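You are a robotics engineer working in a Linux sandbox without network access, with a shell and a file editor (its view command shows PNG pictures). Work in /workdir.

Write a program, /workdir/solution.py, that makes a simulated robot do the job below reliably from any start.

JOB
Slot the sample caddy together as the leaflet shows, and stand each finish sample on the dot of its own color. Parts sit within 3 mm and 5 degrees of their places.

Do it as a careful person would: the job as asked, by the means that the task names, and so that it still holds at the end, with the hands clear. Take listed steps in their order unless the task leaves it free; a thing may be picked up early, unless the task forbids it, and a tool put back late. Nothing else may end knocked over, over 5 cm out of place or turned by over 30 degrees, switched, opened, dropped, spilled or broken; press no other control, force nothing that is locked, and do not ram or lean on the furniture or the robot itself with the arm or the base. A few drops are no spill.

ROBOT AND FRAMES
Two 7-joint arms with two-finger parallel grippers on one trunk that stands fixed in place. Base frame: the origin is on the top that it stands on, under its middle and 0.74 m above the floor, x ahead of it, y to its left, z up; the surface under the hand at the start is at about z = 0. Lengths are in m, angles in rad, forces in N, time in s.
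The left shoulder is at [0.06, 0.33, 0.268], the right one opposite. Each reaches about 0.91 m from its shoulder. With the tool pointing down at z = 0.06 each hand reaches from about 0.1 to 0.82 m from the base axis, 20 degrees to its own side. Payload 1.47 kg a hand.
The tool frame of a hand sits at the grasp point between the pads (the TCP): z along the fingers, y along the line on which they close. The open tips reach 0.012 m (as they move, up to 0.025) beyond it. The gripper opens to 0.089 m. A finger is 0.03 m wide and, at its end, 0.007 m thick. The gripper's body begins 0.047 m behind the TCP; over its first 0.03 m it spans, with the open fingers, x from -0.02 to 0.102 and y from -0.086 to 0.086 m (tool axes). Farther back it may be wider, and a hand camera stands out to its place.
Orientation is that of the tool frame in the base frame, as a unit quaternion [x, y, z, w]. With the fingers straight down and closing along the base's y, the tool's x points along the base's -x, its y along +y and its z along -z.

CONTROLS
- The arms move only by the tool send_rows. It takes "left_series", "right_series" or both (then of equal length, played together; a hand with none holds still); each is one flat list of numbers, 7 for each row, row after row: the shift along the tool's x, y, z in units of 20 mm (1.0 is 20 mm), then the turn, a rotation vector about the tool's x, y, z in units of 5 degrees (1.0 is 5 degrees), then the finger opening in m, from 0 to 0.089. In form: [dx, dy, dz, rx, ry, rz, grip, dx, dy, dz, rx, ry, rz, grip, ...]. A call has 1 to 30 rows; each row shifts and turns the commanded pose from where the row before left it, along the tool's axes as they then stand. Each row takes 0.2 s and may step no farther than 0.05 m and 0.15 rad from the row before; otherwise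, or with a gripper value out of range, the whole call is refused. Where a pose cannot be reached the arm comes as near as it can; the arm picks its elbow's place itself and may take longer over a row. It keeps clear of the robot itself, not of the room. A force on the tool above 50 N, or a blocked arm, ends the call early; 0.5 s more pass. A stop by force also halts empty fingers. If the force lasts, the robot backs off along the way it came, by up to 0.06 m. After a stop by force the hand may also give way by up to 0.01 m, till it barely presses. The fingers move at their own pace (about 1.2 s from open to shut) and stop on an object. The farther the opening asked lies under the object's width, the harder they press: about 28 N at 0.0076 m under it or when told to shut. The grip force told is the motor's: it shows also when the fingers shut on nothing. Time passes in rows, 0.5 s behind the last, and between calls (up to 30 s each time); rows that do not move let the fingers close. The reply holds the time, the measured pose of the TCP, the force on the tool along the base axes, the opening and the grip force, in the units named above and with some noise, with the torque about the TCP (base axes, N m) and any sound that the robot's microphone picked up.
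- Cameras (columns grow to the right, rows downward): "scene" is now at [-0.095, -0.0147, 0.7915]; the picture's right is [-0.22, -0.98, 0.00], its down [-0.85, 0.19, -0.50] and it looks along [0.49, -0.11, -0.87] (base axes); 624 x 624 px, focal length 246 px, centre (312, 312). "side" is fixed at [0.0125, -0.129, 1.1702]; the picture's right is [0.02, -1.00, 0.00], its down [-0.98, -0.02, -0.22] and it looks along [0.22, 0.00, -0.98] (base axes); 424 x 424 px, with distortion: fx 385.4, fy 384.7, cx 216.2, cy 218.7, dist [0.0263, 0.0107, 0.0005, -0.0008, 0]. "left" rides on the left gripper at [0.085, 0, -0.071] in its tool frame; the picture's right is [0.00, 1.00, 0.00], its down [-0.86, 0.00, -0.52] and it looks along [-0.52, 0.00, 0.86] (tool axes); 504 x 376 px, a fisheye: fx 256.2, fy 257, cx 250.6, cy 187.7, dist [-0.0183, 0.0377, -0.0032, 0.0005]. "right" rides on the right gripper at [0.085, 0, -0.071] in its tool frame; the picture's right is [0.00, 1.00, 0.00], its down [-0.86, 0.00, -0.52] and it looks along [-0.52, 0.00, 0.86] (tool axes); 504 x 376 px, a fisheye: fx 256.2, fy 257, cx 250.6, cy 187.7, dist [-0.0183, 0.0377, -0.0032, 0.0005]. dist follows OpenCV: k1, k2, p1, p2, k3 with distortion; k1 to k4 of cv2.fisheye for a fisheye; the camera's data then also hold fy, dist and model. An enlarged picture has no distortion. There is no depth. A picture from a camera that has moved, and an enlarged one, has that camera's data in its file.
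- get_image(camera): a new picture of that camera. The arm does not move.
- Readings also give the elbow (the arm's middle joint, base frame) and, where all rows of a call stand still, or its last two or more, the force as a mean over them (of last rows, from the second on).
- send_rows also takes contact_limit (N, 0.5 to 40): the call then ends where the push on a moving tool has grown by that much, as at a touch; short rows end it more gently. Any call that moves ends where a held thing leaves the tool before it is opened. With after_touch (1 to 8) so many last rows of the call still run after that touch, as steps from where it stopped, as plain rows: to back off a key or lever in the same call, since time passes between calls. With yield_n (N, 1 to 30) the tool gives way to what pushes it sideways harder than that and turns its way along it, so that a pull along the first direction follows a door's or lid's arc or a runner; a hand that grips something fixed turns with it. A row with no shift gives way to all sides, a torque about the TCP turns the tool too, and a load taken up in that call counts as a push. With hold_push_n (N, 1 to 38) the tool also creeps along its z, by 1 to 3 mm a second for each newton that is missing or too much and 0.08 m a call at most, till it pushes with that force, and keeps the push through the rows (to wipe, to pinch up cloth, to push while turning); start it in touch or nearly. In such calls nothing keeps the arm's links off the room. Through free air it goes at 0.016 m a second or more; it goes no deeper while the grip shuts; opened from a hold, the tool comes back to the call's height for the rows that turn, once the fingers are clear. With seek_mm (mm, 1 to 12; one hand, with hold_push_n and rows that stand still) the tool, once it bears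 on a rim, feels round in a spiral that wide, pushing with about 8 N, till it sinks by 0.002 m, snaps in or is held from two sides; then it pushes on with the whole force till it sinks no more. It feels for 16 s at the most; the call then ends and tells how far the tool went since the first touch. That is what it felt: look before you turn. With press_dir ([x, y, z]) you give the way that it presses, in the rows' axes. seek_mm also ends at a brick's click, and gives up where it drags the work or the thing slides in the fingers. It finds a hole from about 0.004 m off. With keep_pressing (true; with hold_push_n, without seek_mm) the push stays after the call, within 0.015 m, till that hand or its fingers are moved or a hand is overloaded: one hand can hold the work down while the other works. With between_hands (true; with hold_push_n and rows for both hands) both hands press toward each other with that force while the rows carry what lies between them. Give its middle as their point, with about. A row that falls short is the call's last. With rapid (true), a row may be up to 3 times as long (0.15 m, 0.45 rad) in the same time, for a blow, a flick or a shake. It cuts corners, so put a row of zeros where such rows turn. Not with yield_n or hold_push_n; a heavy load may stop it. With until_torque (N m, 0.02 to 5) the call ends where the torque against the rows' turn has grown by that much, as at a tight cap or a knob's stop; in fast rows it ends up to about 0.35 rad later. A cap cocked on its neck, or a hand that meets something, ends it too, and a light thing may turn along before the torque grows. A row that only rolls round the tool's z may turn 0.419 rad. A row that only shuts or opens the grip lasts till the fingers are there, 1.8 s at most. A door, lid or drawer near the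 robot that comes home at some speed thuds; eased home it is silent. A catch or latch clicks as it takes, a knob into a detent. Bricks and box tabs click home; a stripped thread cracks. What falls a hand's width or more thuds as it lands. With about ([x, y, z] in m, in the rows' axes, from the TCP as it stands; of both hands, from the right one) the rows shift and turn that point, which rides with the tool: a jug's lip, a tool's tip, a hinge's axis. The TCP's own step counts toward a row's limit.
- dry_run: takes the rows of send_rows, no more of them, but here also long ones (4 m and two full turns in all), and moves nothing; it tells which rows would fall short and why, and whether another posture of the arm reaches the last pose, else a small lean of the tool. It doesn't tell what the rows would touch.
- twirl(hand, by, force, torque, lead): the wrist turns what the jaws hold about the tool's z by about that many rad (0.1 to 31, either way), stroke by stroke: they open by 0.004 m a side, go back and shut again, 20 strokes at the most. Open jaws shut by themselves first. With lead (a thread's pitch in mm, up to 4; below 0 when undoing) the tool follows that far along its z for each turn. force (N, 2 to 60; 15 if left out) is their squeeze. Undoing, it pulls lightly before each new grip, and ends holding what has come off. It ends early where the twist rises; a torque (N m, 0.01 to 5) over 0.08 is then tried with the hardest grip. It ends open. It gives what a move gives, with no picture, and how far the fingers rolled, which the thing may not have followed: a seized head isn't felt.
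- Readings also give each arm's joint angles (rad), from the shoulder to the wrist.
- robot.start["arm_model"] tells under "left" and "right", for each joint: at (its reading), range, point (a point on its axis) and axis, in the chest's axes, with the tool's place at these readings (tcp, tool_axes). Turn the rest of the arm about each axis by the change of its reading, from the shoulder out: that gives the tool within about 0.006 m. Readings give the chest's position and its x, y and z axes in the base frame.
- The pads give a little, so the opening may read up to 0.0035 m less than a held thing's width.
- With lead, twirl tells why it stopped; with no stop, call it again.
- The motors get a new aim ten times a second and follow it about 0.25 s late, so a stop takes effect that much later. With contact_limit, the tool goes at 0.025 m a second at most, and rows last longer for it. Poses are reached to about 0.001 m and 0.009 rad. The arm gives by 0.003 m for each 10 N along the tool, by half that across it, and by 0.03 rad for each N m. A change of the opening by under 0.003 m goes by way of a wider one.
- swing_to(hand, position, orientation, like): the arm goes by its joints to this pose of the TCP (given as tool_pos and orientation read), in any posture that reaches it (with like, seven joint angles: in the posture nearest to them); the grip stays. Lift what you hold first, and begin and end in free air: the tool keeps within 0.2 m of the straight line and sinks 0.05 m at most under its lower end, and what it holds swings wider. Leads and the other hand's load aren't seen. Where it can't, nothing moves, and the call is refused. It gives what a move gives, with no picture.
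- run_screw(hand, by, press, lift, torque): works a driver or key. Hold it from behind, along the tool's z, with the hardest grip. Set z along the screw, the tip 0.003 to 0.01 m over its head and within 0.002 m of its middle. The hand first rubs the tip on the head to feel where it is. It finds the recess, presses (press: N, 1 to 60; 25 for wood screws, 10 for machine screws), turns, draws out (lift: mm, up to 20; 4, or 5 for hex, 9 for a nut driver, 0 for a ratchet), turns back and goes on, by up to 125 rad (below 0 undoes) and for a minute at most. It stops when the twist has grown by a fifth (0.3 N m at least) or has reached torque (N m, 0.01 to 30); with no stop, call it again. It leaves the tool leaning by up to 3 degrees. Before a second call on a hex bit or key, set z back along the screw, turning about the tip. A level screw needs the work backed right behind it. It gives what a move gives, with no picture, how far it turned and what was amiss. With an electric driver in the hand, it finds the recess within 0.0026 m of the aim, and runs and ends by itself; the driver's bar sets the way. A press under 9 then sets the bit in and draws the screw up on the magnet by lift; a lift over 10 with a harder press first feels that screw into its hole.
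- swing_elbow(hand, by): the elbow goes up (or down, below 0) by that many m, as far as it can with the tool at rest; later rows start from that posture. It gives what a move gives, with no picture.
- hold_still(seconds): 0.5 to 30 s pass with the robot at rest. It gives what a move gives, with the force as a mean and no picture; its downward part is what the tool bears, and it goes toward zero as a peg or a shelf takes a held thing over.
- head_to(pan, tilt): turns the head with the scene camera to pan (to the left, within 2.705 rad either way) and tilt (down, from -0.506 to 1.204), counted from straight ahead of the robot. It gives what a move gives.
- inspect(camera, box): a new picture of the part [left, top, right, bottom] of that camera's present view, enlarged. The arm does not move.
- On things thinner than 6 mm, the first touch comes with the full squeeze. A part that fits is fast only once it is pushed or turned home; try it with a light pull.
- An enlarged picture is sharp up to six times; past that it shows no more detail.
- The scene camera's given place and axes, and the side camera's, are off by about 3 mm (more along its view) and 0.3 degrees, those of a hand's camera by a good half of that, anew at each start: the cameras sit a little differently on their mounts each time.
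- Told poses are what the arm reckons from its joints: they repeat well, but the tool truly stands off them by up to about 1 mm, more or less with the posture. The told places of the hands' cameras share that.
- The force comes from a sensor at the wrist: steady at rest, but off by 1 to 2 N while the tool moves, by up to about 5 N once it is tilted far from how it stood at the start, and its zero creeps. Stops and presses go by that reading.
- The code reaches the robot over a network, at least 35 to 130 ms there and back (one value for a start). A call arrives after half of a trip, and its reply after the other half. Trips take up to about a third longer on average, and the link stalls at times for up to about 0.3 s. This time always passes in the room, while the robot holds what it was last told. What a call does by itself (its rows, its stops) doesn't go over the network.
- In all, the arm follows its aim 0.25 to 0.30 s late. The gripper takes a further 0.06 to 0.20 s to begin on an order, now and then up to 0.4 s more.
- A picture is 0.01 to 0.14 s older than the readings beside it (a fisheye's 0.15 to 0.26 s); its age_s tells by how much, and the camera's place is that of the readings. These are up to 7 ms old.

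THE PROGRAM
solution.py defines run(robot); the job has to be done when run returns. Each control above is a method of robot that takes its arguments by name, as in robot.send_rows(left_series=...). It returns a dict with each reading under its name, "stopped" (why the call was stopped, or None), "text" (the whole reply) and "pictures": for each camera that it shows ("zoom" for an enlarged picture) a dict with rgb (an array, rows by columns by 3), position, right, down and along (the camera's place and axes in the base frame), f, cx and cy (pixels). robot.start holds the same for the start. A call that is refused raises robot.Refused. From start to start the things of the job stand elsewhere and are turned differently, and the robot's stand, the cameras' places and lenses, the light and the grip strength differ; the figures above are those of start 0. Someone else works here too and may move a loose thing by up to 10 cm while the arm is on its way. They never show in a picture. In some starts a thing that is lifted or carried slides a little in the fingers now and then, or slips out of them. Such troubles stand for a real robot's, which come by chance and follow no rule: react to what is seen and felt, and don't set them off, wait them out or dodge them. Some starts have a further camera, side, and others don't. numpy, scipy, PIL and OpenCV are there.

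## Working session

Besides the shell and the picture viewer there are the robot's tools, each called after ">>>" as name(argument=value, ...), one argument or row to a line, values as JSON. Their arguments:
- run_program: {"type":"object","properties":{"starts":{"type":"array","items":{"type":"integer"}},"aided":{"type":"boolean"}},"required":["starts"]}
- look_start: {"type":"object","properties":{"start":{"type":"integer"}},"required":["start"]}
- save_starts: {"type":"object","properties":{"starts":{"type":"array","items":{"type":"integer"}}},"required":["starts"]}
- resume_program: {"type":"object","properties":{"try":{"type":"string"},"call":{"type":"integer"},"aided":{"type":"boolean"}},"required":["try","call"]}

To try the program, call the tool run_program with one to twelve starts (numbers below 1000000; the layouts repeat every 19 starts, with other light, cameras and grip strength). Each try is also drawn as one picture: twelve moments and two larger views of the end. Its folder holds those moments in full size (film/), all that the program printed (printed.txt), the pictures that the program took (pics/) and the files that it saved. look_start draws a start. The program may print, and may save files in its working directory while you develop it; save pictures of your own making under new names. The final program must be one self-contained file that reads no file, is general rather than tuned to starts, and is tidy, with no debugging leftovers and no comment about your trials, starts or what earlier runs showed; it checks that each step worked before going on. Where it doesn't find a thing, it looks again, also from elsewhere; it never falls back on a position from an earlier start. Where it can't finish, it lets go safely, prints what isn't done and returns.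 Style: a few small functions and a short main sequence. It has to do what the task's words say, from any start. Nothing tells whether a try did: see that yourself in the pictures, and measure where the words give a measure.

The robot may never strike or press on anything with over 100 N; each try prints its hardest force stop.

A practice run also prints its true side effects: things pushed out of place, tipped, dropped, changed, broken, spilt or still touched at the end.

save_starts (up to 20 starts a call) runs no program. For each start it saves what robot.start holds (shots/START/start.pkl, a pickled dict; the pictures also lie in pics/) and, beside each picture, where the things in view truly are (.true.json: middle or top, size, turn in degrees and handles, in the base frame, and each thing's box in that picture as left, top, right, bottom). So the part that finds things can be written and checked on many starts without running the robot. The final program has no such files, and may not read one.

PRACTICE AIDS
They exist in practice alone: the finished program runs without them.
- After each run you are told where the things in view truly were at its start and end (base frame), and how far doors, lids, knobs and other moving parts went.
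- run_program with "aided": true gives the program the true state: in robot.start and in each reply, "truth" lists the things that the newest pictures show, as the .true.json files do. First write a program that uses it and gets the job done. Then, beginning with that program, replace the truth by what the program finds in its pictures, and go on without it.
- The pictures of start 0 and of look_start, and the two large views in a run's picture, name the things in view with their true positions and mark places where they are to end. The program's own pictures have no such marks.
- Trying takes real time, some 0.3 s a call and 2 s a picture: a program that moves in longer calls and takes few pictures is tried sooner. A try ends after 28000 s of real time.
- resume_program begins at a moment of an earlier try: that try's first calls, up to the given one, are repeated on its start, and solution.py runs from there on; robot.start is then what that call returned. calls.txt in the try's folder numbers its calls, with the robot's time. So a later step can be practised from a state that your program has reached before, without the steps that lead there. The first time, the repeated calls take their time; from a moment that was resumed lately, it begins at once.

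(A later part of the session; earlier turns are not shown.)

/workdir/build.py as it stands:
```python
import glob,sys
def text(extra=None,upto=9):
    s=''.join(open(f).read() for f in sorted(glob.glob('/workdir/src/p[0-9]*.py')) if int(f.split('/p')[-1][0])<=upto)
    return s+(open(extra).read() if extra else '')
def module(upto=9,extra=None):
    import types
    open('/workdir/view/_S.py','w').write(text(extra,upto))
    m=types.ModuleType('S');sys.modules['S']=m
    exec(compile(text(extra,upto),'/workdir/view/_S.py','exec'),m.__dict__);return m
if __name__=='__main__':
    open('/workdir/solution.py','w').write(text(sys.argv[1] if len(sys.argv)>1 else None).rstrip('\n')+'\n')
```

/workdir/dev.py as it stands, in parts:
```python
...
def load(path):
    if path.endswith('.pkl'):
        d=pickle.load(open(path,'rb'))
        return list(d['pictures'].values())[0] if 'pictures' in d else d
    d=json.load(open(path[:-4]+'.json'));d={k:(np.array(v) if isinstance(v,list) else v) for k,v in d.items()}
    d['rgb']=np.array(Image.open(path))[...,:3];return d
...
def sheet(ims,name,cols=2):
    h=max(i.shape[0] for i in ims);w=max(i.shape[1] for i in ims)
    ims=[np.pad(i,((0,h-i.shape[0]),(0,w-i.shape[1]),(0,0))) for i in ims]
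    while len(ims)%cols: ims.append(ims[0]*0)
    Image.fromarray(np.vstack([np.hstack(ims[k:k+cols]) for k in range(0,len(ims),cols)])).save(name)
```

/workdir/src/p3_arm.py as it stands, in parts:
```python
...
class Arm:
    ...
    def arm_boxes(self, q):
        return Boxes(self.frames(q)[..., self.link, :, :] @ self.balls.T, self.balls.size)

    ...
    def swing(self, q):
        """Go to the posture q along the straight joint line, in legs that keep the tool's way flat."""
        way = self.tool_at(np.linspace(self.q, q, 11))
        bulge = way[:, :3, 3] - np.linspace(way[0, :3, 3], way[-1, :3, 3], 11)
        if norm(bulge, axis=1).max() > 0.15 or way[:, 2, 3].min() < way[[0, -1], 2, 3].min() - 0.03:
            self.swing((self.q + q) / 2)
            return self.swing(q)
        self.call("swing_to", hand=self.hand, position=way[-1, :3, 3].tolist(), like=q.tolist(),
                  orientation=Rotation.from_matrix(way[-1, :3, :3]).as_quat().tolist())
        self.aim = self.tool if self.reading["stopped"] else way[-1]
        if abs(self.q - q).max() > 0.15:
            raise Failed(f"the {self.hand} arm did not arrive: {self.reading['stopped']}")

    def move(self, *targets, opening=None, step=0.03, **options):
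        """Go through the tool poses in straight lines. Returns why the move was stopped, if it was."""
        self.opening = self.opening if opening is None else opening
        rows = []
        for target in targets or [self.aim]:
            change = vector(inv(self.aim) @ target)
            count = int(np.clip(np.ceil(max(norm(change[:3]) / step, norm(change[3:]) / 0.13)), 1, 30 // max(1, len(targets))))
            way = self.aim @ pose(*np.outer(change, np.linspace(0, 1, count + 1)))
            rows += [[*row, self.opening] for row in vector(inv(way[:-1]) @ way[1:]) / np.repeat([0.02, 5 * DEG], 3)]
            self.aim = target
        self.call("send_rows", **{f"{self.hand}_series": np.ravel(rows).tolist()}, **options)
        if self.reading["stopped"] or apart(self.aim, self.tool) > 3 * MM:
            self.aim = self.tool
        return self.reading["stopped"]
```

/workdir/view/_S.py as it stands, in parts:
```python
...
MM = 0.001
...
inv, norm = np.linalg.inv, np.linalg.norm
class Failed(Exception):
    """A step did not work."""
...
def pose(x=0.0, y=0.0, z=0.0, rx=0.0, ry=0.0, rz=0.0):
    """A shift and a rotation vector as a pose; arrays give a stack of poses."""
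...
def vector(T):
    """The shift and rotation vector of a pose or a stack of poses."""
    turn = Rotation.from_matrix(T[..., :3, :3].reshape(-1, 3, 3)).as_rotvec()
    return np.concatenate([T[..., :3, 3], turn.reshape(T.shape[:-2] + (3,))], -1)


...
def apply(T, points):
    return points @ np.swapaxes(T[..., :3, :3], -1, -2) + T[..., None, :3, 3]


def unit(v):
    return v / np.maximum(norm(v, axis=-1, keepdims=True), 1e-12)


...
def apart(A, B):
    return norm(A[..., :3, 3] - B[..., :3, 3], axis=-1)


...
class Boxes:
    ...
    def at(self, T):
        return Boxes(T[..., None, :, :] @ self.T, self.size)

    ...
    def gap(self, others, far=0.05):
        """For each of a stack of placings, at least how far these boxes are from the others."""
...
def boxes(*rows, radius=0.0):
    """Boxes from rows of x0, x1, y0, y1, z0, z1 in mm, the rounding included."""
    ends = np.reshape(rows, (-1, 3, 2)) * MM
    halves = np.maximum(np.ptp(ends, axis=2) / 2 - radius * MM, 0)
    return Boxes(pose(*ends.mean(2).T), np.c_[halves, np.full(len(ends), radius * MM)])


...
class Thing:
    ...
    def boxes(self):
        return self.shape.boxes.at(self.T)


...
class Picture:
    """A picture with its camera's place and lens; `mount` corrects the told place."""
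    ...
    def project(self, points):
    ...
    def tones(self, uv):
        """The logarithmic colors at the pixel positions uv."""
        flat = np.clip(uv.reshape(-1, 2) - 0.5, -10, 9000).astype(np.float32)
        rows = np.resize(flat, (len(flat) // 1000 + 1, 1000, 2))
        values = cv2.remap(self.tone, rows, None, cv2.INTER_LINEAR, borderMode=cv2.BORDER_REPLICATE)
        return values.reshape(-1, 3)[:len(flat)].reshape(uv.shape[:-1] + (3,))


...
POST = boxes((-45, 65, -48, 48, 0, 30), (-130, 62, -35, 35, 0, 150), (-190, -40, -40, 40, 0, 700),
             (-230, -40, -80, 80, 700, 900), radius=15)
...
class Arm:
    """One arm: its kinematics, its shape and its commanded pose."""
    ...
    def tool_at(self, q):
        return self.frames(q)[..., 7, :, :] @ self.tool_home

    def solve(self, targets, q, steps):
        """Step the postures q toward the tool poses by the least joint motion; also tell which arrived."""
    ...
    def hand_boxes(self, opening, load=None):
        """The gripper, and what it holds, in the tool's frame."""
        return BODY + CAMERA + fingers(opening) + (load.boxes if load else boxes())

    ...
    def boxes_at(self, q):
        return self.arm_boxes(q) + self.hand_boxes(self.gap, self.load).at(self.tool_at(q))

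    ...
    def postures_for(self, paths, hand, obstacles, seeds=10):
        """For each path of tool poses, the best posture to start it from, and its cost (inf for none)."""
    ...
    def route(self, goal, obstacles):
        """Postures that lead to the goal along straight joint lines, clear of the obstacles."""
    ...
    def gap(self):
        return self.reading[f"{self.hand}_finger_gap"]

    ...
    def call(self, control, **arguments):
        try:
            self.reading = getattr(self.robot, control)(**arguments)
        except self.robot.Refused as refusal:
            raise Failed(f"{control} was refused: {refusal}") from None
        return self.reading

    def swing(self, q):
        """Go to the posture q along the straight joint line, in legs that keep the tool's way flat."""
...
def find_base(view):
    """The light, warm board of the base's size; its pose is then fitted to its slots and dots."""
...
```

View /workdir/view/a.png

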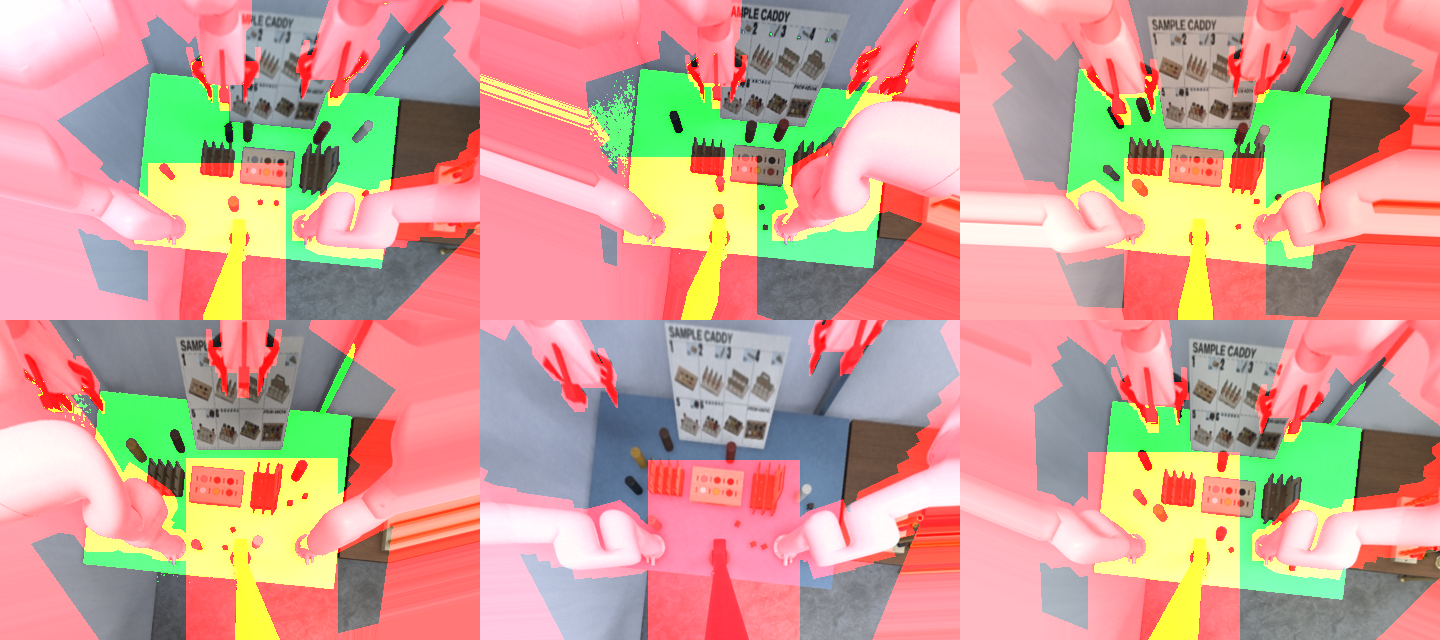

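```bash
cd /workdir && cat > e1.py <<'EOF'

import pickle
REST = np.array([1.45, 0.1, -1.2, 1.0, 0, 0.9, 0])
DOWN = pose(ry=np.pi)
def run(robot):
    A = {h: Arm(robot, h) for h in ("left", "right")}
    out = {'start': robot.start}
    first = Picture(robot.start['pictures']['scene'])
    base = find_base((first, boxes())).T
    for a in A.values():
        q = REST.copy(); q[6] = a.q[6]
        a.swing(q); print(a.hand, a.q, a.reading['clock'], a.reading['stopped'])
    r = robot.get_image(camera='scene'); out['scene'] = r
    p = Picture(r['pictures']['scene'])
    base = find_base((p, boxes())).T; print(vector(base).round(3))
    out['zooms'] = []
    for x in (-0.2, 0.12):
        for y in (-0.42, -0.14, 0.14, 0.42):
            uv = p.project(apply(base, np.array([[x + dx, y + dy, 0] for dx in (-.2, .2) for dy in (-.18, .18)])))
            w = np.ptp(uv, axis=0).max() / 2; c = np.clip((uv.max(0) + uv.min(0)) / 2, w, 624 - w)
            out['zooms'].append(robot.inspect(camera='scene', box=[int(v) for v in (*(c - w), *(c + w))])['pictures']['zoom'])
    a = A['right'] if base[1, 3] < 0.1 else A['left']
    other = A['left' if a.hand == 'right' else 'right']
    room = boxes((-500, 1500, -640, 640, -100, 150), (-2000, 2000, 640, 900, 0, 2000), (-2000, 2000, -900, -640, 0, 2000), (base[0, 3] / MM + 190, 2000, -2000, 2000, 0, 400)).at(pose(0, base[1, 3], rz=-0.105)@pose(0,0.04))
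    obs = room + POST + other.boxes_at(other.q)
    path = base @ pose(0, 0, 0.2, rz=np.linspace(-np.pi / 2, np.pi / 2, 13) + np.arange(4)[:, None] * np.pi / 2) @ DOWN
    hand = a.hand_boxes(0.089)
    q, good = a.solve(path[:, 0], np.tile([0.7, -0.2, 0, 2, 0, 1.3, 0.], (4, 1)), 40)
    q[:, 6] = (q[:, 6] + np.pi) % (2 * np.pi) - np.pi
    q = q[0]; out['cal'] = []; out['hand'] = a.hand
    for j7 in (-2.6, -1.2, 0.4, 2.0):
        q[6] = j7
        for w in a.route(q, obs): a.swing(w)
        r = robot.get_image(camera=a.hand); out['cal'].append(r); print(a.q, r['clock'], vector(inv(a.aim) @ a.tool).round(4))
    if abs(base[1, 3]) < 0.05:
        out['post'] = []
        for eye, to in (((0.25, -0.28, 0.42), (-0.05, 0, 0.3)), ((0.38, 0.0, 0.4), (0, 0, 0.3)), ((0.16, -0.24, 0.5), (-0.1, 0, 0.5))):
            z = unit(np.subtract(to, eye)); y = unit(np.cross([0, 0, 1], z)) ; C = np.eye(4); C[:3, :3] = np.c_[y, np.cross(z, y), z]; C[:3, 3] = eye
            ct = inv(a.tool) @ Picture(r['pictures'][a.hand]).T if 'ct' not in dir() else ct
            paths = np.array([[C @ pose(rz=k * np.pi / 2) @ inv(ct)] for k in range(4)])
            qs, c = a.postures_for(paths, hand, obs, 60); print(c)
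            c[hand.at(paths[:, 0]).gap(obs) < 0.02] = np.inf
            if np.isfinite(c.min()):
                for w in a.route(qs[c.argmin()], obs): a.swing(w)
                out['post'].append(robot.get_image(camera=a.hand))
        q = REST.copy(); q[6] = a.q[6]
        for w in a.route(q, obs): a.swing(w)
    pickle.dump(out, open('out.pkl', 'wb'))
EOF
python3 build.py e1.py
```

```text
(no output)
```

>>> run_program(
  starts=[5],
)

```text
start 5: the program crashed; ended at 3 s after 1 calls; force stops 0; side effects: none; picture: runs/006_start5/film.png
truly, at the start (base frame, m): short divider middle [0.372, 0.198, 0.036], turned -6.0 degrees; short divider middle [0.376, 0.237, 0.036], turned -6.0 degrees; short divider middle [0.38, 0.277, 0.036], turned -6.0 degrees; short divider middle [0.384, 0.317, 0.036], turned -6.0 degrees; long side middle [0.333, -0.175, 0.031], turned -6.0 degrees; long side middle [0.328, -0.22, 0.031], turned -6.0 degrees; handle panel middle [0.323, -0.265, 0.069], turned -6.0 degrees; corner clip middle [0.057, -0.191, 0.011], turned -169.0 degrees; corner clip middle [0.18, -0.281, 0.011], turned -82.0 degrees; corner clip middle [0.195, -0.454, 0.011], turned -152.0 degrees; corner clip middle [0.203, -0.386, 0.011], turned 46.0 degrees; white finish sample middle [0.477, -0.293, 0.04], turned 4.0 degrees; yellow finish sample middle [0.233, 0.276, 0.04], turned 75.0 degrees; red finish sample middle [0.488, -0.196, 0.04], turned 85.0 degrees; grey finish sample middle [0.302, 0.41, 0.04], turned -3.0 degrees; brown finish sample middle [0.598, 0.261, 0.04], turned 43.0 degrees
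truly, at the end (base frame, m): short divider middle [0.372, 0.198, 0.036], turned -6.0 degrees; short divider middle [0.376, 0.237, 0.036], turned -6.0 degrees; short divider middle [0.38, 0.277, 0.036], turned -6.0 degrees; short divider middle [0.384, 0.317, 0.036], turned -6.0 degrees; long side middle [0.333, -0.175, 0.031], turned -6.0 degrees; long side middle [0.328, -0.22, 0.031], turned -6.0 degrees; handle panel middle [0.323, -0.265, 0.069], turned -6.0 degrees; corner clip middle [0.057, -0.191, 0.011], turned -169.0 degrees; corner clip middle [0.18, -0.281, 0.011], turned -82.0 degrees; corner clip middle [0.195, -0.454, 0.011], turned -152.0 degrees; corner clip middle [0.203, -0.386, 0.011], turned 46.0 degrees; white finish sample middle [0.477, -0.293, 0.04], turned 4.0 degrees; yellow finish sample middle [0.233, 0.276, 0.04], turned 75.0 degrees; red finish sample middle [0.488, -0.196, 0.04], turned 85.0 degrees; grey finish sample middle [0.302, 0.41, 0.04], turned -3.0 degrees; brown finish sample middle [0.598, 0.261, 0.04], turned 43.0 degrees
Traceback (most recent call last):
  File "solution.py", line 694, in run
    a.swing(q); print(a.hand, a.q, a.reading['clock'], a.reading['stopped'])
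    ~~~~~~~^^^
  File "solution.py", line 602, in swing
    raise Failed(f"the {self.hand} arm did not arrive: {self.reading['stopped']}")
<run_path>.Failed: the left arm did not arrive: None
```

```bash
cd /workdir && cat runs/006_start5/calls.txt; cat runs/006_start5/printed.txt | head -5; python3 - <<'EOF'
import build,pickle,numpy as np
S=build.module()
class R: pass
r=R();r.start=pickle.load(open('shots/5/start.pkl','rb'))
a=S.Arm(r,'left');print(a.q)
EOF
```

```text
1 2.6 s swing_to
Traceback (most recent call last):
[ 1.079 -0.604 -0.436  2.22  -0.243  1.484 -2.407]
```

```bash
cd /workdir && cat > e2.py <<'EOF'

def run(robot):
    A = {h: Arm(robot, h) for h in ("left", "right")}
    def go(a, q):
        q = np.array(q, float); T = a.tool_at(q); was = a.q
        try:
            r = a.call("swing_to", hand=a.hand, position=T[:3, 3].tolist(), like=q.tolist(), orientation=Rotation.from_matrix(T[:3, :3]).as_quat().tolist())
        except Failed as e:
            print(q, e); return
        print(a.hand, 'asked', q.round(2), 'got', a.q.round(2), r['clock'], vector(inv(T) @ a.tool).round(4), [l for l in r['text'].split('\n') if not l.startswith(('left', 'right', 'chest', 'head', 'clock', 'stop', 'hardest'))])
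    for a in A.values():
        R = np.array([1.45, 0.1, -1.2, 1.0, 0, 0.9, a.q[6]]); q0 = a.q
        go(a, (q0 + R) / 2); go(a, R)
        go(a, [1.45, 0.1, -1.2, 1.3, 0, 0.9, 0])
        go(a, [1.45, 0.3, -1.2, 1.1, 0, 0.9, 2])
        go(a, [0, -0.3, 0, 1.3, 0, 0.9, 0])
        go(a, [2.5, -0.2, -2.2, 1.3, 0.5, 0.9, 0])
        go(a, [-1, -0.2, 1.2, 1.3, -0.5, 1.2, -2])
        go(a, R)
EOF
python3 build.py e2.py
```

```text
(no output)
```

>>> run_program(
  starts=[5],
  aided=true,
)

```text
start 5: the program ran to its end; ended at 49 s after 16 calls; force stops 0; side effects: none; picture: runs/007_start5/film.png
truly, at the start (base frame, m): short divider middle [0.372, 0.198, 0.036], turned -6.0 degrees; short divider middle [0.376, 0.237, 0.036], turned -6.0 degrees; short divider middle [0.38, 0.277, 0.036], turned -6.0 degrees; short divider middle [0.384, 0.317, 0.036], turned -6.0 degrees; long side middle [0.333, -0.175, 0.031], turned -6.0 degrees; long side middle [0.328, -0.22, 0.031], turned -6.0 degrees; handle panel middle [0.323, -0.265, 0.069], turned -6.0 degrees; corner clip middle [0.057, -0.191, 0.011], turned -169.0 degrees; corner clip middle [0.18, -0.281, 0.011], turned -82.0 degrees; corner clip middle [0.195, -0.454, 0.011], turned -152.0 degrees; corner clip middle [0.203, -0.386, 0.011], turned 46.0 degrees; white finish sample middle [0.477, -0.293, 0.04], turned 4.0 degrees; yellow finish sample middle [0.233, 0.276, 0.04], turned 75.0 degrees; red finish sample middle [0.488, -0.196, 0.04], turned 85.0 degrees; grey finish sample middle [0.302, 0.41, 0.04], turned -3.0 degrees; brown finish sample middle [0.598, 0.261, 0.04], turned 43.0 degrees
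truly, at the end (base frame, m): short divider middle [0.372, 0.198, 0.036], turned -6.0 degrees; short divider middle [0.376, 0.237, 0.036], turned -6.0 degrees; short divider middle [0.38, 0.277, 0.036], turned -6.0 degrees; short divider middle [0.384, 0.317, 0.036], turned -6.0 degrees; long side middle [0.333, -0.175, 0.031], turned -6.0 degrees; long side middle [0.328, -0.22, 0.031], turned -6.0 degrees; handle panel middle [0.323, -0.265, 0.069], turned -6.0 degrees; corner clip middle [0.057, -0.191, 0.011], turned -169.0 degrees; corner clip middle [0.18, -0.281, 0.011], turned -82.0 degrees; corner clip middle [0.195, -0.454, 0.011], turned -152.0 degrees; corner clip middle [0.203, -0.386, 0.011], turned 46.0 degrees; white finish sample middle [0.477, -0.293, 0.04], turned 4.0 degrees; yellow finish sample middle [0.233, 0.276, 0.04], turned 75.0 degrees; red finish sample middle [0.488, -0.196, 0.04], turned 85.0 degrees; grey finish sample middle [0.302, 0.41, 0.04], turned -3.0 degrees; brown finish sample middle [0.598, 0.261, 0.04], turned 43.0 degrees
.12  1.19 -2.41] got [ 1.22 -0.24 -0.79  1.61 -0.1   1.2  -2.42] 1.7 [ 0.0002 -0.0004 -0.0003  0.0004  0.0033  0.0035] []
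left asked [ 1.45  0.1  -1.2   1.    0.    0.9  -2.41] got [ 1.39  0.08 -1.11  1.   -0.03  0.9  -2.4 ] 3.4 [-0.0004 -0.0001  0.0001  0.0027  0.0029 -0.0015] []
left asked [ 1.45  0.1  -1.2   1.3   0.    0.9   0.  ] got [ 1.39  0.08 -1.12  1.31 -0.04  0.89  0.02] 6.9 [-0.0004  0.0007  0.001   0.0012  0.0004 -0.0011] []
left asked [ 1.45  0.3  -1.2   1.1   0.    0.9   2.  ] got [ 1.44  0.29 -1.18  1.1  -0.02  0.9   2.01] 9.9 [-0.0002 -0.0003 -0.0003  0.0014 -0.0043  0.0013] []
left asked [ 0.  -0.3  0.   1.3  0.   0.9  0. ] got [ 0.01 -0.3  -0.01  1.31  0.    0.9  -0.  ] 13.0 [ 0.0001  0.     -0.0001 -0.0016  0.0027  0.0018] []
left asked [ 2.5 -0.2 -2.2  1.3  0.5  0.9  0. ] got [ 2.41 -0.22 -2.08  1.31  0.45  0.88  0.02] 16.5 [-0.0002  0.001   0.     -0.001   0.0012  0.0011] []
left asked [-1.  -0.2  1.2  1.3 -0.5  1.2 -2. ] got [-0.94 -0.19  1.16  1.31 -0.53  1.2  -1.99] 21.1 [ 0.0001  0.0005 -0.0001  0.0033 -0.0019 -0.0009] []
left asked [ 1.45  0.1  -1.2   1.    0.    0.9  -2.41] got [ 1.33  0.07 -1.03  1.   -0.07  0.9  -2.37] 24.5 [ 0.0001 -0.0002 -0.0001  0.002  -0.0017 -0.005 ] []
right asked [ 1.65 -0.25 -1.19  1.52 -0.28  1.14 -2.29] got [ 1.61 -0.22 -1.18  1.52 -0.25  1.14 -2.32] 26.1 [ 0.0001  0.0005 -0.0001 -0.001   0.0002 -0.0032] []
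right asked [ 1.45  0.1  -1.2   1.    0.    0.9  -2.29] got [ 1.4   0.11 -1.16  0.98  0.    0.92 -2.29] 27.5 [-0.0001  0.0004 -0.0004  0.0048  0.0019  0.0014] []
right asked [ 1.45  0.1  -1.2   1.3   0.    0.9   0.  ] got [ 1.46  0.11 -1.22  1.3   0.01  0.9  -0.01] 30.9 [ 0.0001  0.0002 -0.0003  0.0019 -0.0014 -0.0009] []
right asked [ 1.45  0.3  -1.2   1.1   0.    0.9   2.  ] got [ 1.46  0.3  -1.21  1.1   0.01  0.9   2.  ] 33.9 [ 0.0003 -0.0001 -0.0005  0.0009  0.0012  0.0046] []
right asked [ 0.  -0.3  0.   1.3  0.   0.9  0. ] got [ 0.   -0.3  -0.    1.29 -0.    0.91  0.  ] 37.0 [ 0.0006 -0.0002 -0.0001  0.0007 -0.0018 -0.0015] []
right asked [ 2.5 -0.2 -2.2  1.3  0.5  0.9  0. ] got [ 2.41 -0.23 -2.07  1.31  0.44  0.88  0.03] 40.5 [-0.0001  0.0004  0.0001 -0.0007 -0.0005 -0.0046] []
right asked [-1.  -0.2  1.2  1.3 -0.5  1.2 -2. ] got [-0.94 -0.17  1.18  1.29 -0.55  1.22 -1.98] 45.1 [ 0.0004  0.0003  0.0002  0.0013  0.0028 -0.0007] []
right asked [ 1.45  0.1  -1.2   1.    0.    0.9  -2.29] got [ 1.43  0.09 -1.17  1.   -0.02  0.9  -2.28] 48.6 [-0.0001  0.0001 -0.0003  0.0003 -0.0014  0.0028] []
```

```bash
cd /workdir && python3 - <<'EOF'
s=open('src/p3_arm.py').read()
old=s[s.index('        self.call("swing_to"'):s.index('    def move(')]
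new='''        for _ in range(2):
            self.call("swing_to", hand=self.hand, position=way[-1, :3, 3].tolist(), like=q.tolist(),
                      orientation=Rotation.from_matrix(way[-1, :3, :3]).as_quat().tolist())
            self.aim = way[-1]
            if self.reading["stopped"] or apart(self.aim, self.tool) > 5 * MM:
                self.aim = self.tool
                raise Failed(f"the {self.hand} arm did not arrive: {self.reading['stopped']}")
            if apart(self.arm_boxes(q).T, self.arm_boxes(self.q).T).max() < 0.01:
                return

'''
s=s.replace(old,new);open('src/p3_arm.py','w').write(s)
EOF
python3 build.py e1.py
```

```text
(no output)
```

>>> run_program(
  starts=[5],
  aided=true,
)

```text
start 5: the program crashed; ended at 13 s after 16 calls; force stops 0; side effects: none; picture: runs/008_start5/film.png
truly, at the start (base frame, m): short divider middle [0.372, 0.198, 0.036], turned -6.0 degrees; short divider middle [0.376, 0.237, 0.036], turned -6.0 degrees; short divider middle [0.38, 0.277, 0.036], turned -6.0 degrees; short divider middle [0.384, 0.317, 0.036], turned -6.0 degrees; long side middle [0.333, -0.175, 0.031], turned -6.0 degrees; long side middle [0.328, -0.22, 0.031], turned -6.0 degrees; handle panel middle [0.323, -0.265, 0.069], turned -6.0 degrees; corner clip middle [0.057, -0.191, 0.011], turned -169.0 degrees; corner clip middle [0.18, -0.281, 0.011], turned -82.0 degrees; corner clip middle [0.195, -0.454, 0.011], turned -152.0 degrees; corner clip middle [0.203, -0.386, 0.011], turned 46.0 degrees; white finish sample middle [0.477, -0.293, 0.04], turned 4.0 degrees; yellow finish sample middle [0.233, 0.276, 0.04], turned 75.0 degrees; red finish sample middle [0.488, -0.196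, 0.04], turned 85.0 degrees; grey finish sample middle [0.302, 0.41, 0.04], turned -3.0 degrees; brown finish sample middle [0.598, 0.261, 0.04], turned 43.0 degrees
truly, at the end (base frame, m): short divider middle [0.372, 0.198, 0.036], turned -6.0 degrees; short divider middle [0.376, 0.237, 0.036], turned -6.0 degrees; short divider middle [0.38, 0.277, 0.036], turned -6.0 degrees; short divider middle [0.384, 0.317, 0.036], turned -6.0 degrees; long side middle [0.333, -0.175, 0.031], turned -6.0 degrees; long side middle [0.328, -0.22, 0.031], turned -6.0 degrees; handle panel middle [0.323, -0.265, 0.069], turned -6.0 degrees; corner clip middle [0.057, -0.191, 0.011], turned -169.0 degrees; corner clip middle [0.18, -0.281, 0.011], turned -82.0 degrees; corner clip middle [0.195, -0.454, 0.011], turned -152.0 degrees; corner clip middle [0.203, -0.386, 0.011], turned 46.0 degrees; white finish sample middle [0.477, -0.293, 0.04], turned 4.0 degrees; yellow finish sample middle [0.233, 0.276, 0.04], turned 75.0 degrees; red finish sample middle [0.488, -0.196, 0.04], turned 85.0 degrees; grey finish sample middle [0.302, 0.41, 0.04], turned -3.0 degrees; brown finish sample middle [0.598, 0.261, 0.04], turned 43.0 degrees
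left [ 1.267  0.07  -0.967  1.    -0.073  0.904 -2.375] 3.7 None
right [ 1.422  0.101 -1.171  0.988 -0.005  0.913 -2.286] 5.7 None
[ 0.36   0.015  0.018  0.    -0.    -0.107]
Traceback (most recent call last):
  File "solution.py", line 720, in run
    r = robot.get_image(camera=a.hand); out['cal'].append(r); print(a.q, r['clock'], vector(inv(a.aim) @ a.tool).round(4))
                                                                         ~^^^^^^^^^
KeyError: 'clock'
```

```bash
cd /workdir && cat runs/008_start5/calls.txt | tr '\n' ';'; python3 -c "
import pickle
r=pickle.load(open('runs/005_start12/clip_held_right.pkl','rb'));print({k:v for k,v in r.items() if k!='pictures'})
r=pickle.load(open('runs/005_start12/clip_zoom.pkl','rb'));print({k:v for k,v in r.items() if k!='pictures'});print({k:v for k,v in r['pictures']['zoom'].items() if k!='rgb'})"
sed -i "s/print(a.q, r\['clock'\], vector/r['tool']=a.tool; r['q']=a.q; print(a.q, a.reading['clock'], vector/" e1.py; python3 build.py e1.py
```

```text
1 2.7 s swing_to;2 3.7 s swing_to;3 5.7 s swing_to;4 5.8 s get_image;5 6.2 s inspect;6 6.3 s inspect;7 6.4 s inspect;8 6.5 s inspect;9 6.6 s inspect;10 6.7 s inspect;11 6.8 s inspect;12 6.9 s inspect;13 9.5 s swing_to;14 11.5 s swing_to;15 13.3 s swing_to;16 13.4 s get_image;{'stopped': None, 'text': 'taken', 'taken': '', 'truth': [{'name': 'short divider', 'centre': [0.372, 0.198, 0.036], 'size': [0.144, 0.006, 0.06], 'yaw': -6.0, 'tilt': 0, 'foot_top_z': [0.006, 0.066]}, {'name': 'short divider', 'centre': [0.376, 0.237, 0.036], 'size': [0.144, 0.006, 0.06], 'yaw': -6.0, 'tilt': 0, 'foot_top_z': [0.006, 0.066]}, {'name': 'short divider', 'centre': [0.38, 0.277, 0.036], 'size': [0.144, 0.006, 0.06], 'yaw': -6.0, 'tilt': 0, 'foot_top_z': [0.006, 0.066]}, {'name': 'short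 divider', 'centre': [0.384, 0.317, 0.036], 'size': [0.144, 0.006, 0.06], 'yaw': -6.0, 'tilt': 0, 'foot_top_z': [0.006, 0.066]}, {'name': 'long side', 'centre': [0.333, -0.175, 0.031], 'size': [0.226, 0.006, 0.05], 'yaw': -6.0, 'tilt': 0, 'foot_top_z': [0.006, 0.056]}, {'name': 'long side', 'centre': [0.328, -0.22, 0.031], 'size': [0.226, 0.006, 0.05], 'yaw': -6.0, 'tilt': 0, 'foot_top_z': [0.006, 0.056]}, {'name': 'handle panel', 'centre': [0.323, -0.264, 0.069], 'size': [0.226, 0.006, 0.125], 'yaw': -6.0, 'tilt': 0, 'foot_top_z': [0.006, 0.131]}, {'name': 'corner clip', 'centre': [0.061, -0.219, 0.011], 'size': [0.023, 0.023, 0.022], 'yaw': 23.0, 'tilt': 0, 'foot_top_z': [0.0, 0.022]}, {'name': 'corner clip', 'centre': [0.26, -0.446, 0.011], 'size': [0.023, 0.023, 0.022], 'yaw': 177.0, 'tilt': 0, 'foot_top_z': [0.0, 0.022]}, {'name': 'corner clip', 'centre': [0.172, -0.089, 0.073], 'size': [0.023, 0.023, 0.022], 'yaw': -27.0, 'tilt': 0, 'foot_top_z': [0.062, 0.085]}, {'name': 'corner clip', 'centre': [0.073, -0.166, 0.011], 'size': [0.023, 0.023, 0.022], 'yaw': -159.0, 'tilt': 0, 'foot_top_z': [0.0, 0.022]}, {'name': 'white finish sample', 'centre': [0.306, -0.39, 0.04], 'size': [0.045, 0.045, 0.08], 'yaw': 96.0, 'tilt': 0, 'foot_top_z': [0.0, 0.08]}, {'name': 'yellow finish sample', 'centre': [0.467, 0.376, 0.04], 'size': [0.045, 0.045, 0.08], 'yaw': -146.0, 'tilt': 0, 'foot_top_z': [0.0, 0.08]}, {'name': 'red finish sample', 'centre': [0.495, -0.052, 0.04], 'size': [0.045, 0.045, 0.08], 'yaw': 59.0, 'tilt': 0, 'foot_top_z': [0.0, 0.08]}, {'name': 'grey finish sample', 'centre': [0.164, 0.306, 0.04], 'size': [0.045, 0.045, 0.08], 'yaw': 17.0, 'tilt': 0, 'foot_top_z': [0.0, 0.08]}, {'name': 'brown finish sample', 'centre': [0.554, 0.25, 0.04], 'size': [0.045, 0.045, 0.08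], 'yaw': 76.0, 'tilt': 0, 'foot_top_z': [0.0, 0.08]}]}
{'stopped': None, 'text': '5.86 times; it has an f, cx and cy of its own', '5.86 times; it has an f, cx and cy of its own': '', 'truth': [{'name': 'short divider', 'centre': [0.372, 0.198, 0.036], 'size': [0.144, 0.006, 0.06], 'yaw': -6.0, 'tilt': 0, 'foot_top_z': [0.006, 0.066]}, {'name': 'short divider', 'centre': [0.376, 0.237, 0.036], 'size': [0.144, 0.006, 0.06], 'yaw': -6.0, 'tilt': 0, 'foot_top_z': [0.006, 0.066]}, {'name': 'short divider', 'centre': [0.38, 0.277, 0.036], 'size': [0.144, 0.006, 0.06], 'yaw': -6.0, 'tilt': 0, 'foot_top_z': [0.006, 0.066]}, {'name': 'short divider', 'centre': [0.384, 0.317, 0.036], 'size': [0.144, 0.006, 0.06], 'yaw': -6.0, 'tilt': 0, 'foot_top_z': [0.006, 0.066]}, {'name': 'long side', 'centre': [0.333, -0.175, 0.031], 'size': [0.226, 0.006, 0.05], 'yaw': -6.0, 'tilt': 0, 'foot_top_z': [0.006, 0.056]}, {'name': 'long side', 'centre': [0.328, -0.22, 0.031], 'size': [0.226, 0.006, 0.05], 'yaw': -6.0, 'tilt': 0, 'foot_top_z': [0.006, 0.056]}, {'name': 'handle panel', 'centre': [0.323, -0.264, 0.069], 'size': [0.226, 0.006, 0.125], 'yaw': -6.0, 'tilt': 0, 'foot_top_z': [0.006, 0.131]}, {'name': 'corner clip', 'centre': [0.061, -0.219, 0.011], 'size': [0.023, 0.023, 0.022], 'yaw': 23.0, 'tilt': 0, 'foot_top_z': [0.0, 0.022]}, {'name': 'corner clip', 'centre': [0.26, -0.446, 0.011], 'size': [0.023, 0.023, 0.022], 'yaw': 177.0, 'tilt': 0, 'foot_top_z': [0.0, 0.022]}, {'name': 'corner clip', 'centre': [0.33, 0.051, 0.244], 'size': [0.023, 0.023, 0.022], 'yaw': 0.0, 'tilt': 0, 'foot_top_z': [0.232, 0.255]}, {'name': 'corner clip', 'centre': [0.073, -0.166, 0.011], 'size': [0.023, 0.023, 0.022], 'yaw': -159.0, 'tilt': 0, 'foot_top_z': [0.0, 0.022]}, {'name': 'white finish sample', 'centre':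 [0.306, -0.39, 0.04], 'size': [0.045, 0.045, 0.08], 'yaw': 96.0, 'tilt': 0, 'foot_top_z': [0.0, 0.08]}, {'name': 'yellow finish sample', 'centre': [0.467, 0.376, 0.04], 'size': [0.045, 0.045, 0.08], 'yaw': -146.0, 'tilt': 0, 'foot_top_z': [0.0, 0.08]}, {'name': 'red finish sample', 'centre': [0.495, -0.052, 0.04], 'size': [0.045, 0.045, 0.08], 'yaw': 59.0, 'tilt': 0, 'foot_top_z': [0.0, 0.08]}, {'name': 'grey finish sample', 'centre': [0.164, 0.306, 0.04], 'size': [0.045, 0.045, 0.08], 'yaw': 17.0, 'tilt': 0, 'foot_top_z': [0.0, 0.08]}, {'name': 'brown finish sample', 'centre': [0.554, 0.25, 0.04], 'size': [0.045, 0.045, 0.08], 'yaw': 76.0, 'tilt': 0, 'foot_top_z': [0.0, 0.08]}]}
{'position': array([0.3303, 0.3694, 0.284 ]), 'right': array([1.0e+00, 2.0e-04, 1.6e-03]), 'down': array([-0.0015, -0.1766,  0.9842]), 'along': array([ 5.000e-04, -9.842e-01, -1.766e-01]), 'f': 1501.3, 'cx': 255.6, 'cy': 189.4, 'age_s': 0.186}
```

>>> run_program(
  starts=[5],
  aided=true,
)

```text
start 5: the program ran to its end; ended at 30 s after 29 calls; force stops 0; side effects: none; picture: runs/009_start5/film.png
truly, at the start (base frame, m): short divider middle [0.372, 0.198, 0.036], turned -6.0 degrees; short divider middle [0.376, 0.237, 0.036], turned -6.0 degrees; short divider middle [0.38, 0.277, 0.036], turned -6.0 degrees; short divider middle [0.384, 0.317, 0.036], turned -6.0 degrees; long side middle [0.333, -0.175, 0.031], turned -6.0 degrees; long side middle [0.328, -0.22, 0.031], turned -6.0 degrees; handle panel middle [0.323, -0.265, 0.069], turned -6.0 degrees; corner clip middle [0.057, -0.191, 0.011], turned -169.0 degrees; corner clip middle [0.18, -0.281, 0.011], turned -82.0 degrees; corner clip middle [0.195, -0.454, 0.011], turned -152.0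 degrees; corner clip middle [0.203, -0.386, 0.011], turned 46.0 degrees; white finish sample middle [0.477, -0.293, 0.04], turned 4.0 degrees; yellow finish sample middle [0.233, 0.276, 0.04], turned 75.0 degrees; red finish sample middle [0.488, -0.196, 0.04], turned 85.0 degrees; grey finish sample middle [0.302, 0.41, 0.04], turned -3.0 degrees; brown finish sample middle [0.598, 0.261, 0.04], turned 43.0 degrees
truly, at the end (base frame, m): short divider middle [0.372, 0.198, 0.036], turned -6.0 degrees; short divider middle [0.376, 0.237, 0.036], turned -6.0 degrees; short divider middle [0.38, 0.277, 0.036], turned -6.0 degrees; short divider middle [0.384, 0.317, 0.036], turned -6.0 degrees; long side middle [0.333, -0.175, 0.031], turned -6.0 degrees; long side middle [0.328, -0.22, 0.031], turned -6.0 degrees; handle panel middle [0.323, -0.265, 0.069], turned -6.0 degrees; corner clip middle [0.057, -0.191, 0.011], turned -169.0 degrees; corner clip middle [0.18, -0.281, 0.011], turned -82.0 degrees; corner clip middle [0.195, -0.454, 0.011], turned -152.0 degrees; corner clip middle [0.203, -0.386, 0.011], turned 46.0 degrees; white finish sample middle [0.477, -0.293, 0.04], turned 4.0 degrees; yellow finish sample middle [0.233, 0.276, 0.04], turned 75.0 degrees; red finish sample middle [0.488, -0.196, 0.04], turned 85.0 degrees; grey finish sample middle [0.302, 0.41, 0.04], turned -3.0 degrees; brown finish sample middle [0.598, 0.261, 0.04], turned 43.0 degrees
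left [ 1.375  0.089 -1.105  0.993 -0.031  0.909 -2.395] 2.7 None
right [ 1.401  0.099 -1.147  0.988 -0.005  0.913 -2.293] 4.7 None
[ 0.36   0.015  0.018  0.    -0.    -0.107]
[ 0.902 -0.033 -0.049  2.11   0.     1.061 -2.597] 10.8 [ 0.0003 -0.0005  0.0003 -0.0036 -0.0026  0.0013]
[ 0.859 -0.026 -0.003  2.101  0.     1.068 -1.199] 13.5 [ 0.0002  0.0006  0.     -0.     -0.     -0.0025]
[ 8.080e-01 -3.000e-02  4.700e-02  2.107e+00 -2.000e-03  1.063e+00
  4.070e-01] 16.5 [ 0.0001  0.0002  0.0003 -0.0009  0.0039  0.0044]
[ 7.630e-01 -2.800e-02  9.300e-02  2.101e+00  2.000e-03  1.070e+00
  2.000e+00] 19.3 [ 0.      0.0001 -0.0001 -0.0017  0.0011 -0.0009]
[2.07677244 2.10395718 2.58690695 2.40489845]
[2.02991372        inf        inf        inf]
[ 2.17688309  2.24279196 10.59264634  2.46072544]
```

```bash
cd /workdir && cat > t1.py <<'EOF'
import build,pickle,numpy as np,time,cv2
from dev import *
S=build.module()
o=pickle.load(open('runs/009_start5/out.pkl','rb'))
ims=[]
def wire(im,p,B,sc,col=(255,0,0)):
    for T,s in zip(B.T,B.size):
        h=s[:3]+s[3]
        for ax in range(3):
            for a in(-1,1):
                for b in(-1,1):
                    P=np.zeros((20,3));P[:,ax]=np.linspace(-1,1,20);P[:,(ax+1)%3]=a;P[:,(ax+2)%3]=b
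                    cv2.polylines(im,[(p.project(S.apply(T,P*h))*sc).clip(-5000,5000).astype(np.int32)],False,col,1)
for k,r in enumerate(o['post']):
    p=S.Picture(r['pictures']['right'])
    # rectify on the plane y=0 (or x=0 for the front view)
    if k!=1: P=np.stack(np.broadcast_arrays(np.arange(-0.35,0.2,0.0012)[None],0,np.arange(0.95,-0.05,-0.0012)[:,None]),-1)
    else: P=np.stack(np.broadcast_arrays(-0.1,np.arange(-0.25,0.25,0.0012)[None],np.arange(0.95,-0.05,-0.0012)[:,None]),-1)
    im=(np.exp(p.tones(p.project(P)))-25).clip(0,255).astype(np.uint8)
    for z in np.arange(0,0.95,0.1): r_=int((0.95-z)/0.0012);im[r_,::4]=(255,255,0);cv2.putText(im,f'{z:.1f}',(0,r_),0,0.4,(255,255,0))
    x0=-0.35 if k!=1 else -0.25
    for x in np.arange(-0.3,0.25,0.1):
        c=int((x-x0)/0.0012)
        if 0<=c<im.shape[1]: im[::4,c]=(255,255,0);cv2.putText(im,f'{x:.1f}',(c,10),0,0.4,(255,255,0))
    ims.append(im)
ims.append(o['scene']['pictures']['scene']['rgb'])
sheet(ims,'view/a.png',4)
EOF
python3 t1.py
```

```text
(no output)
```

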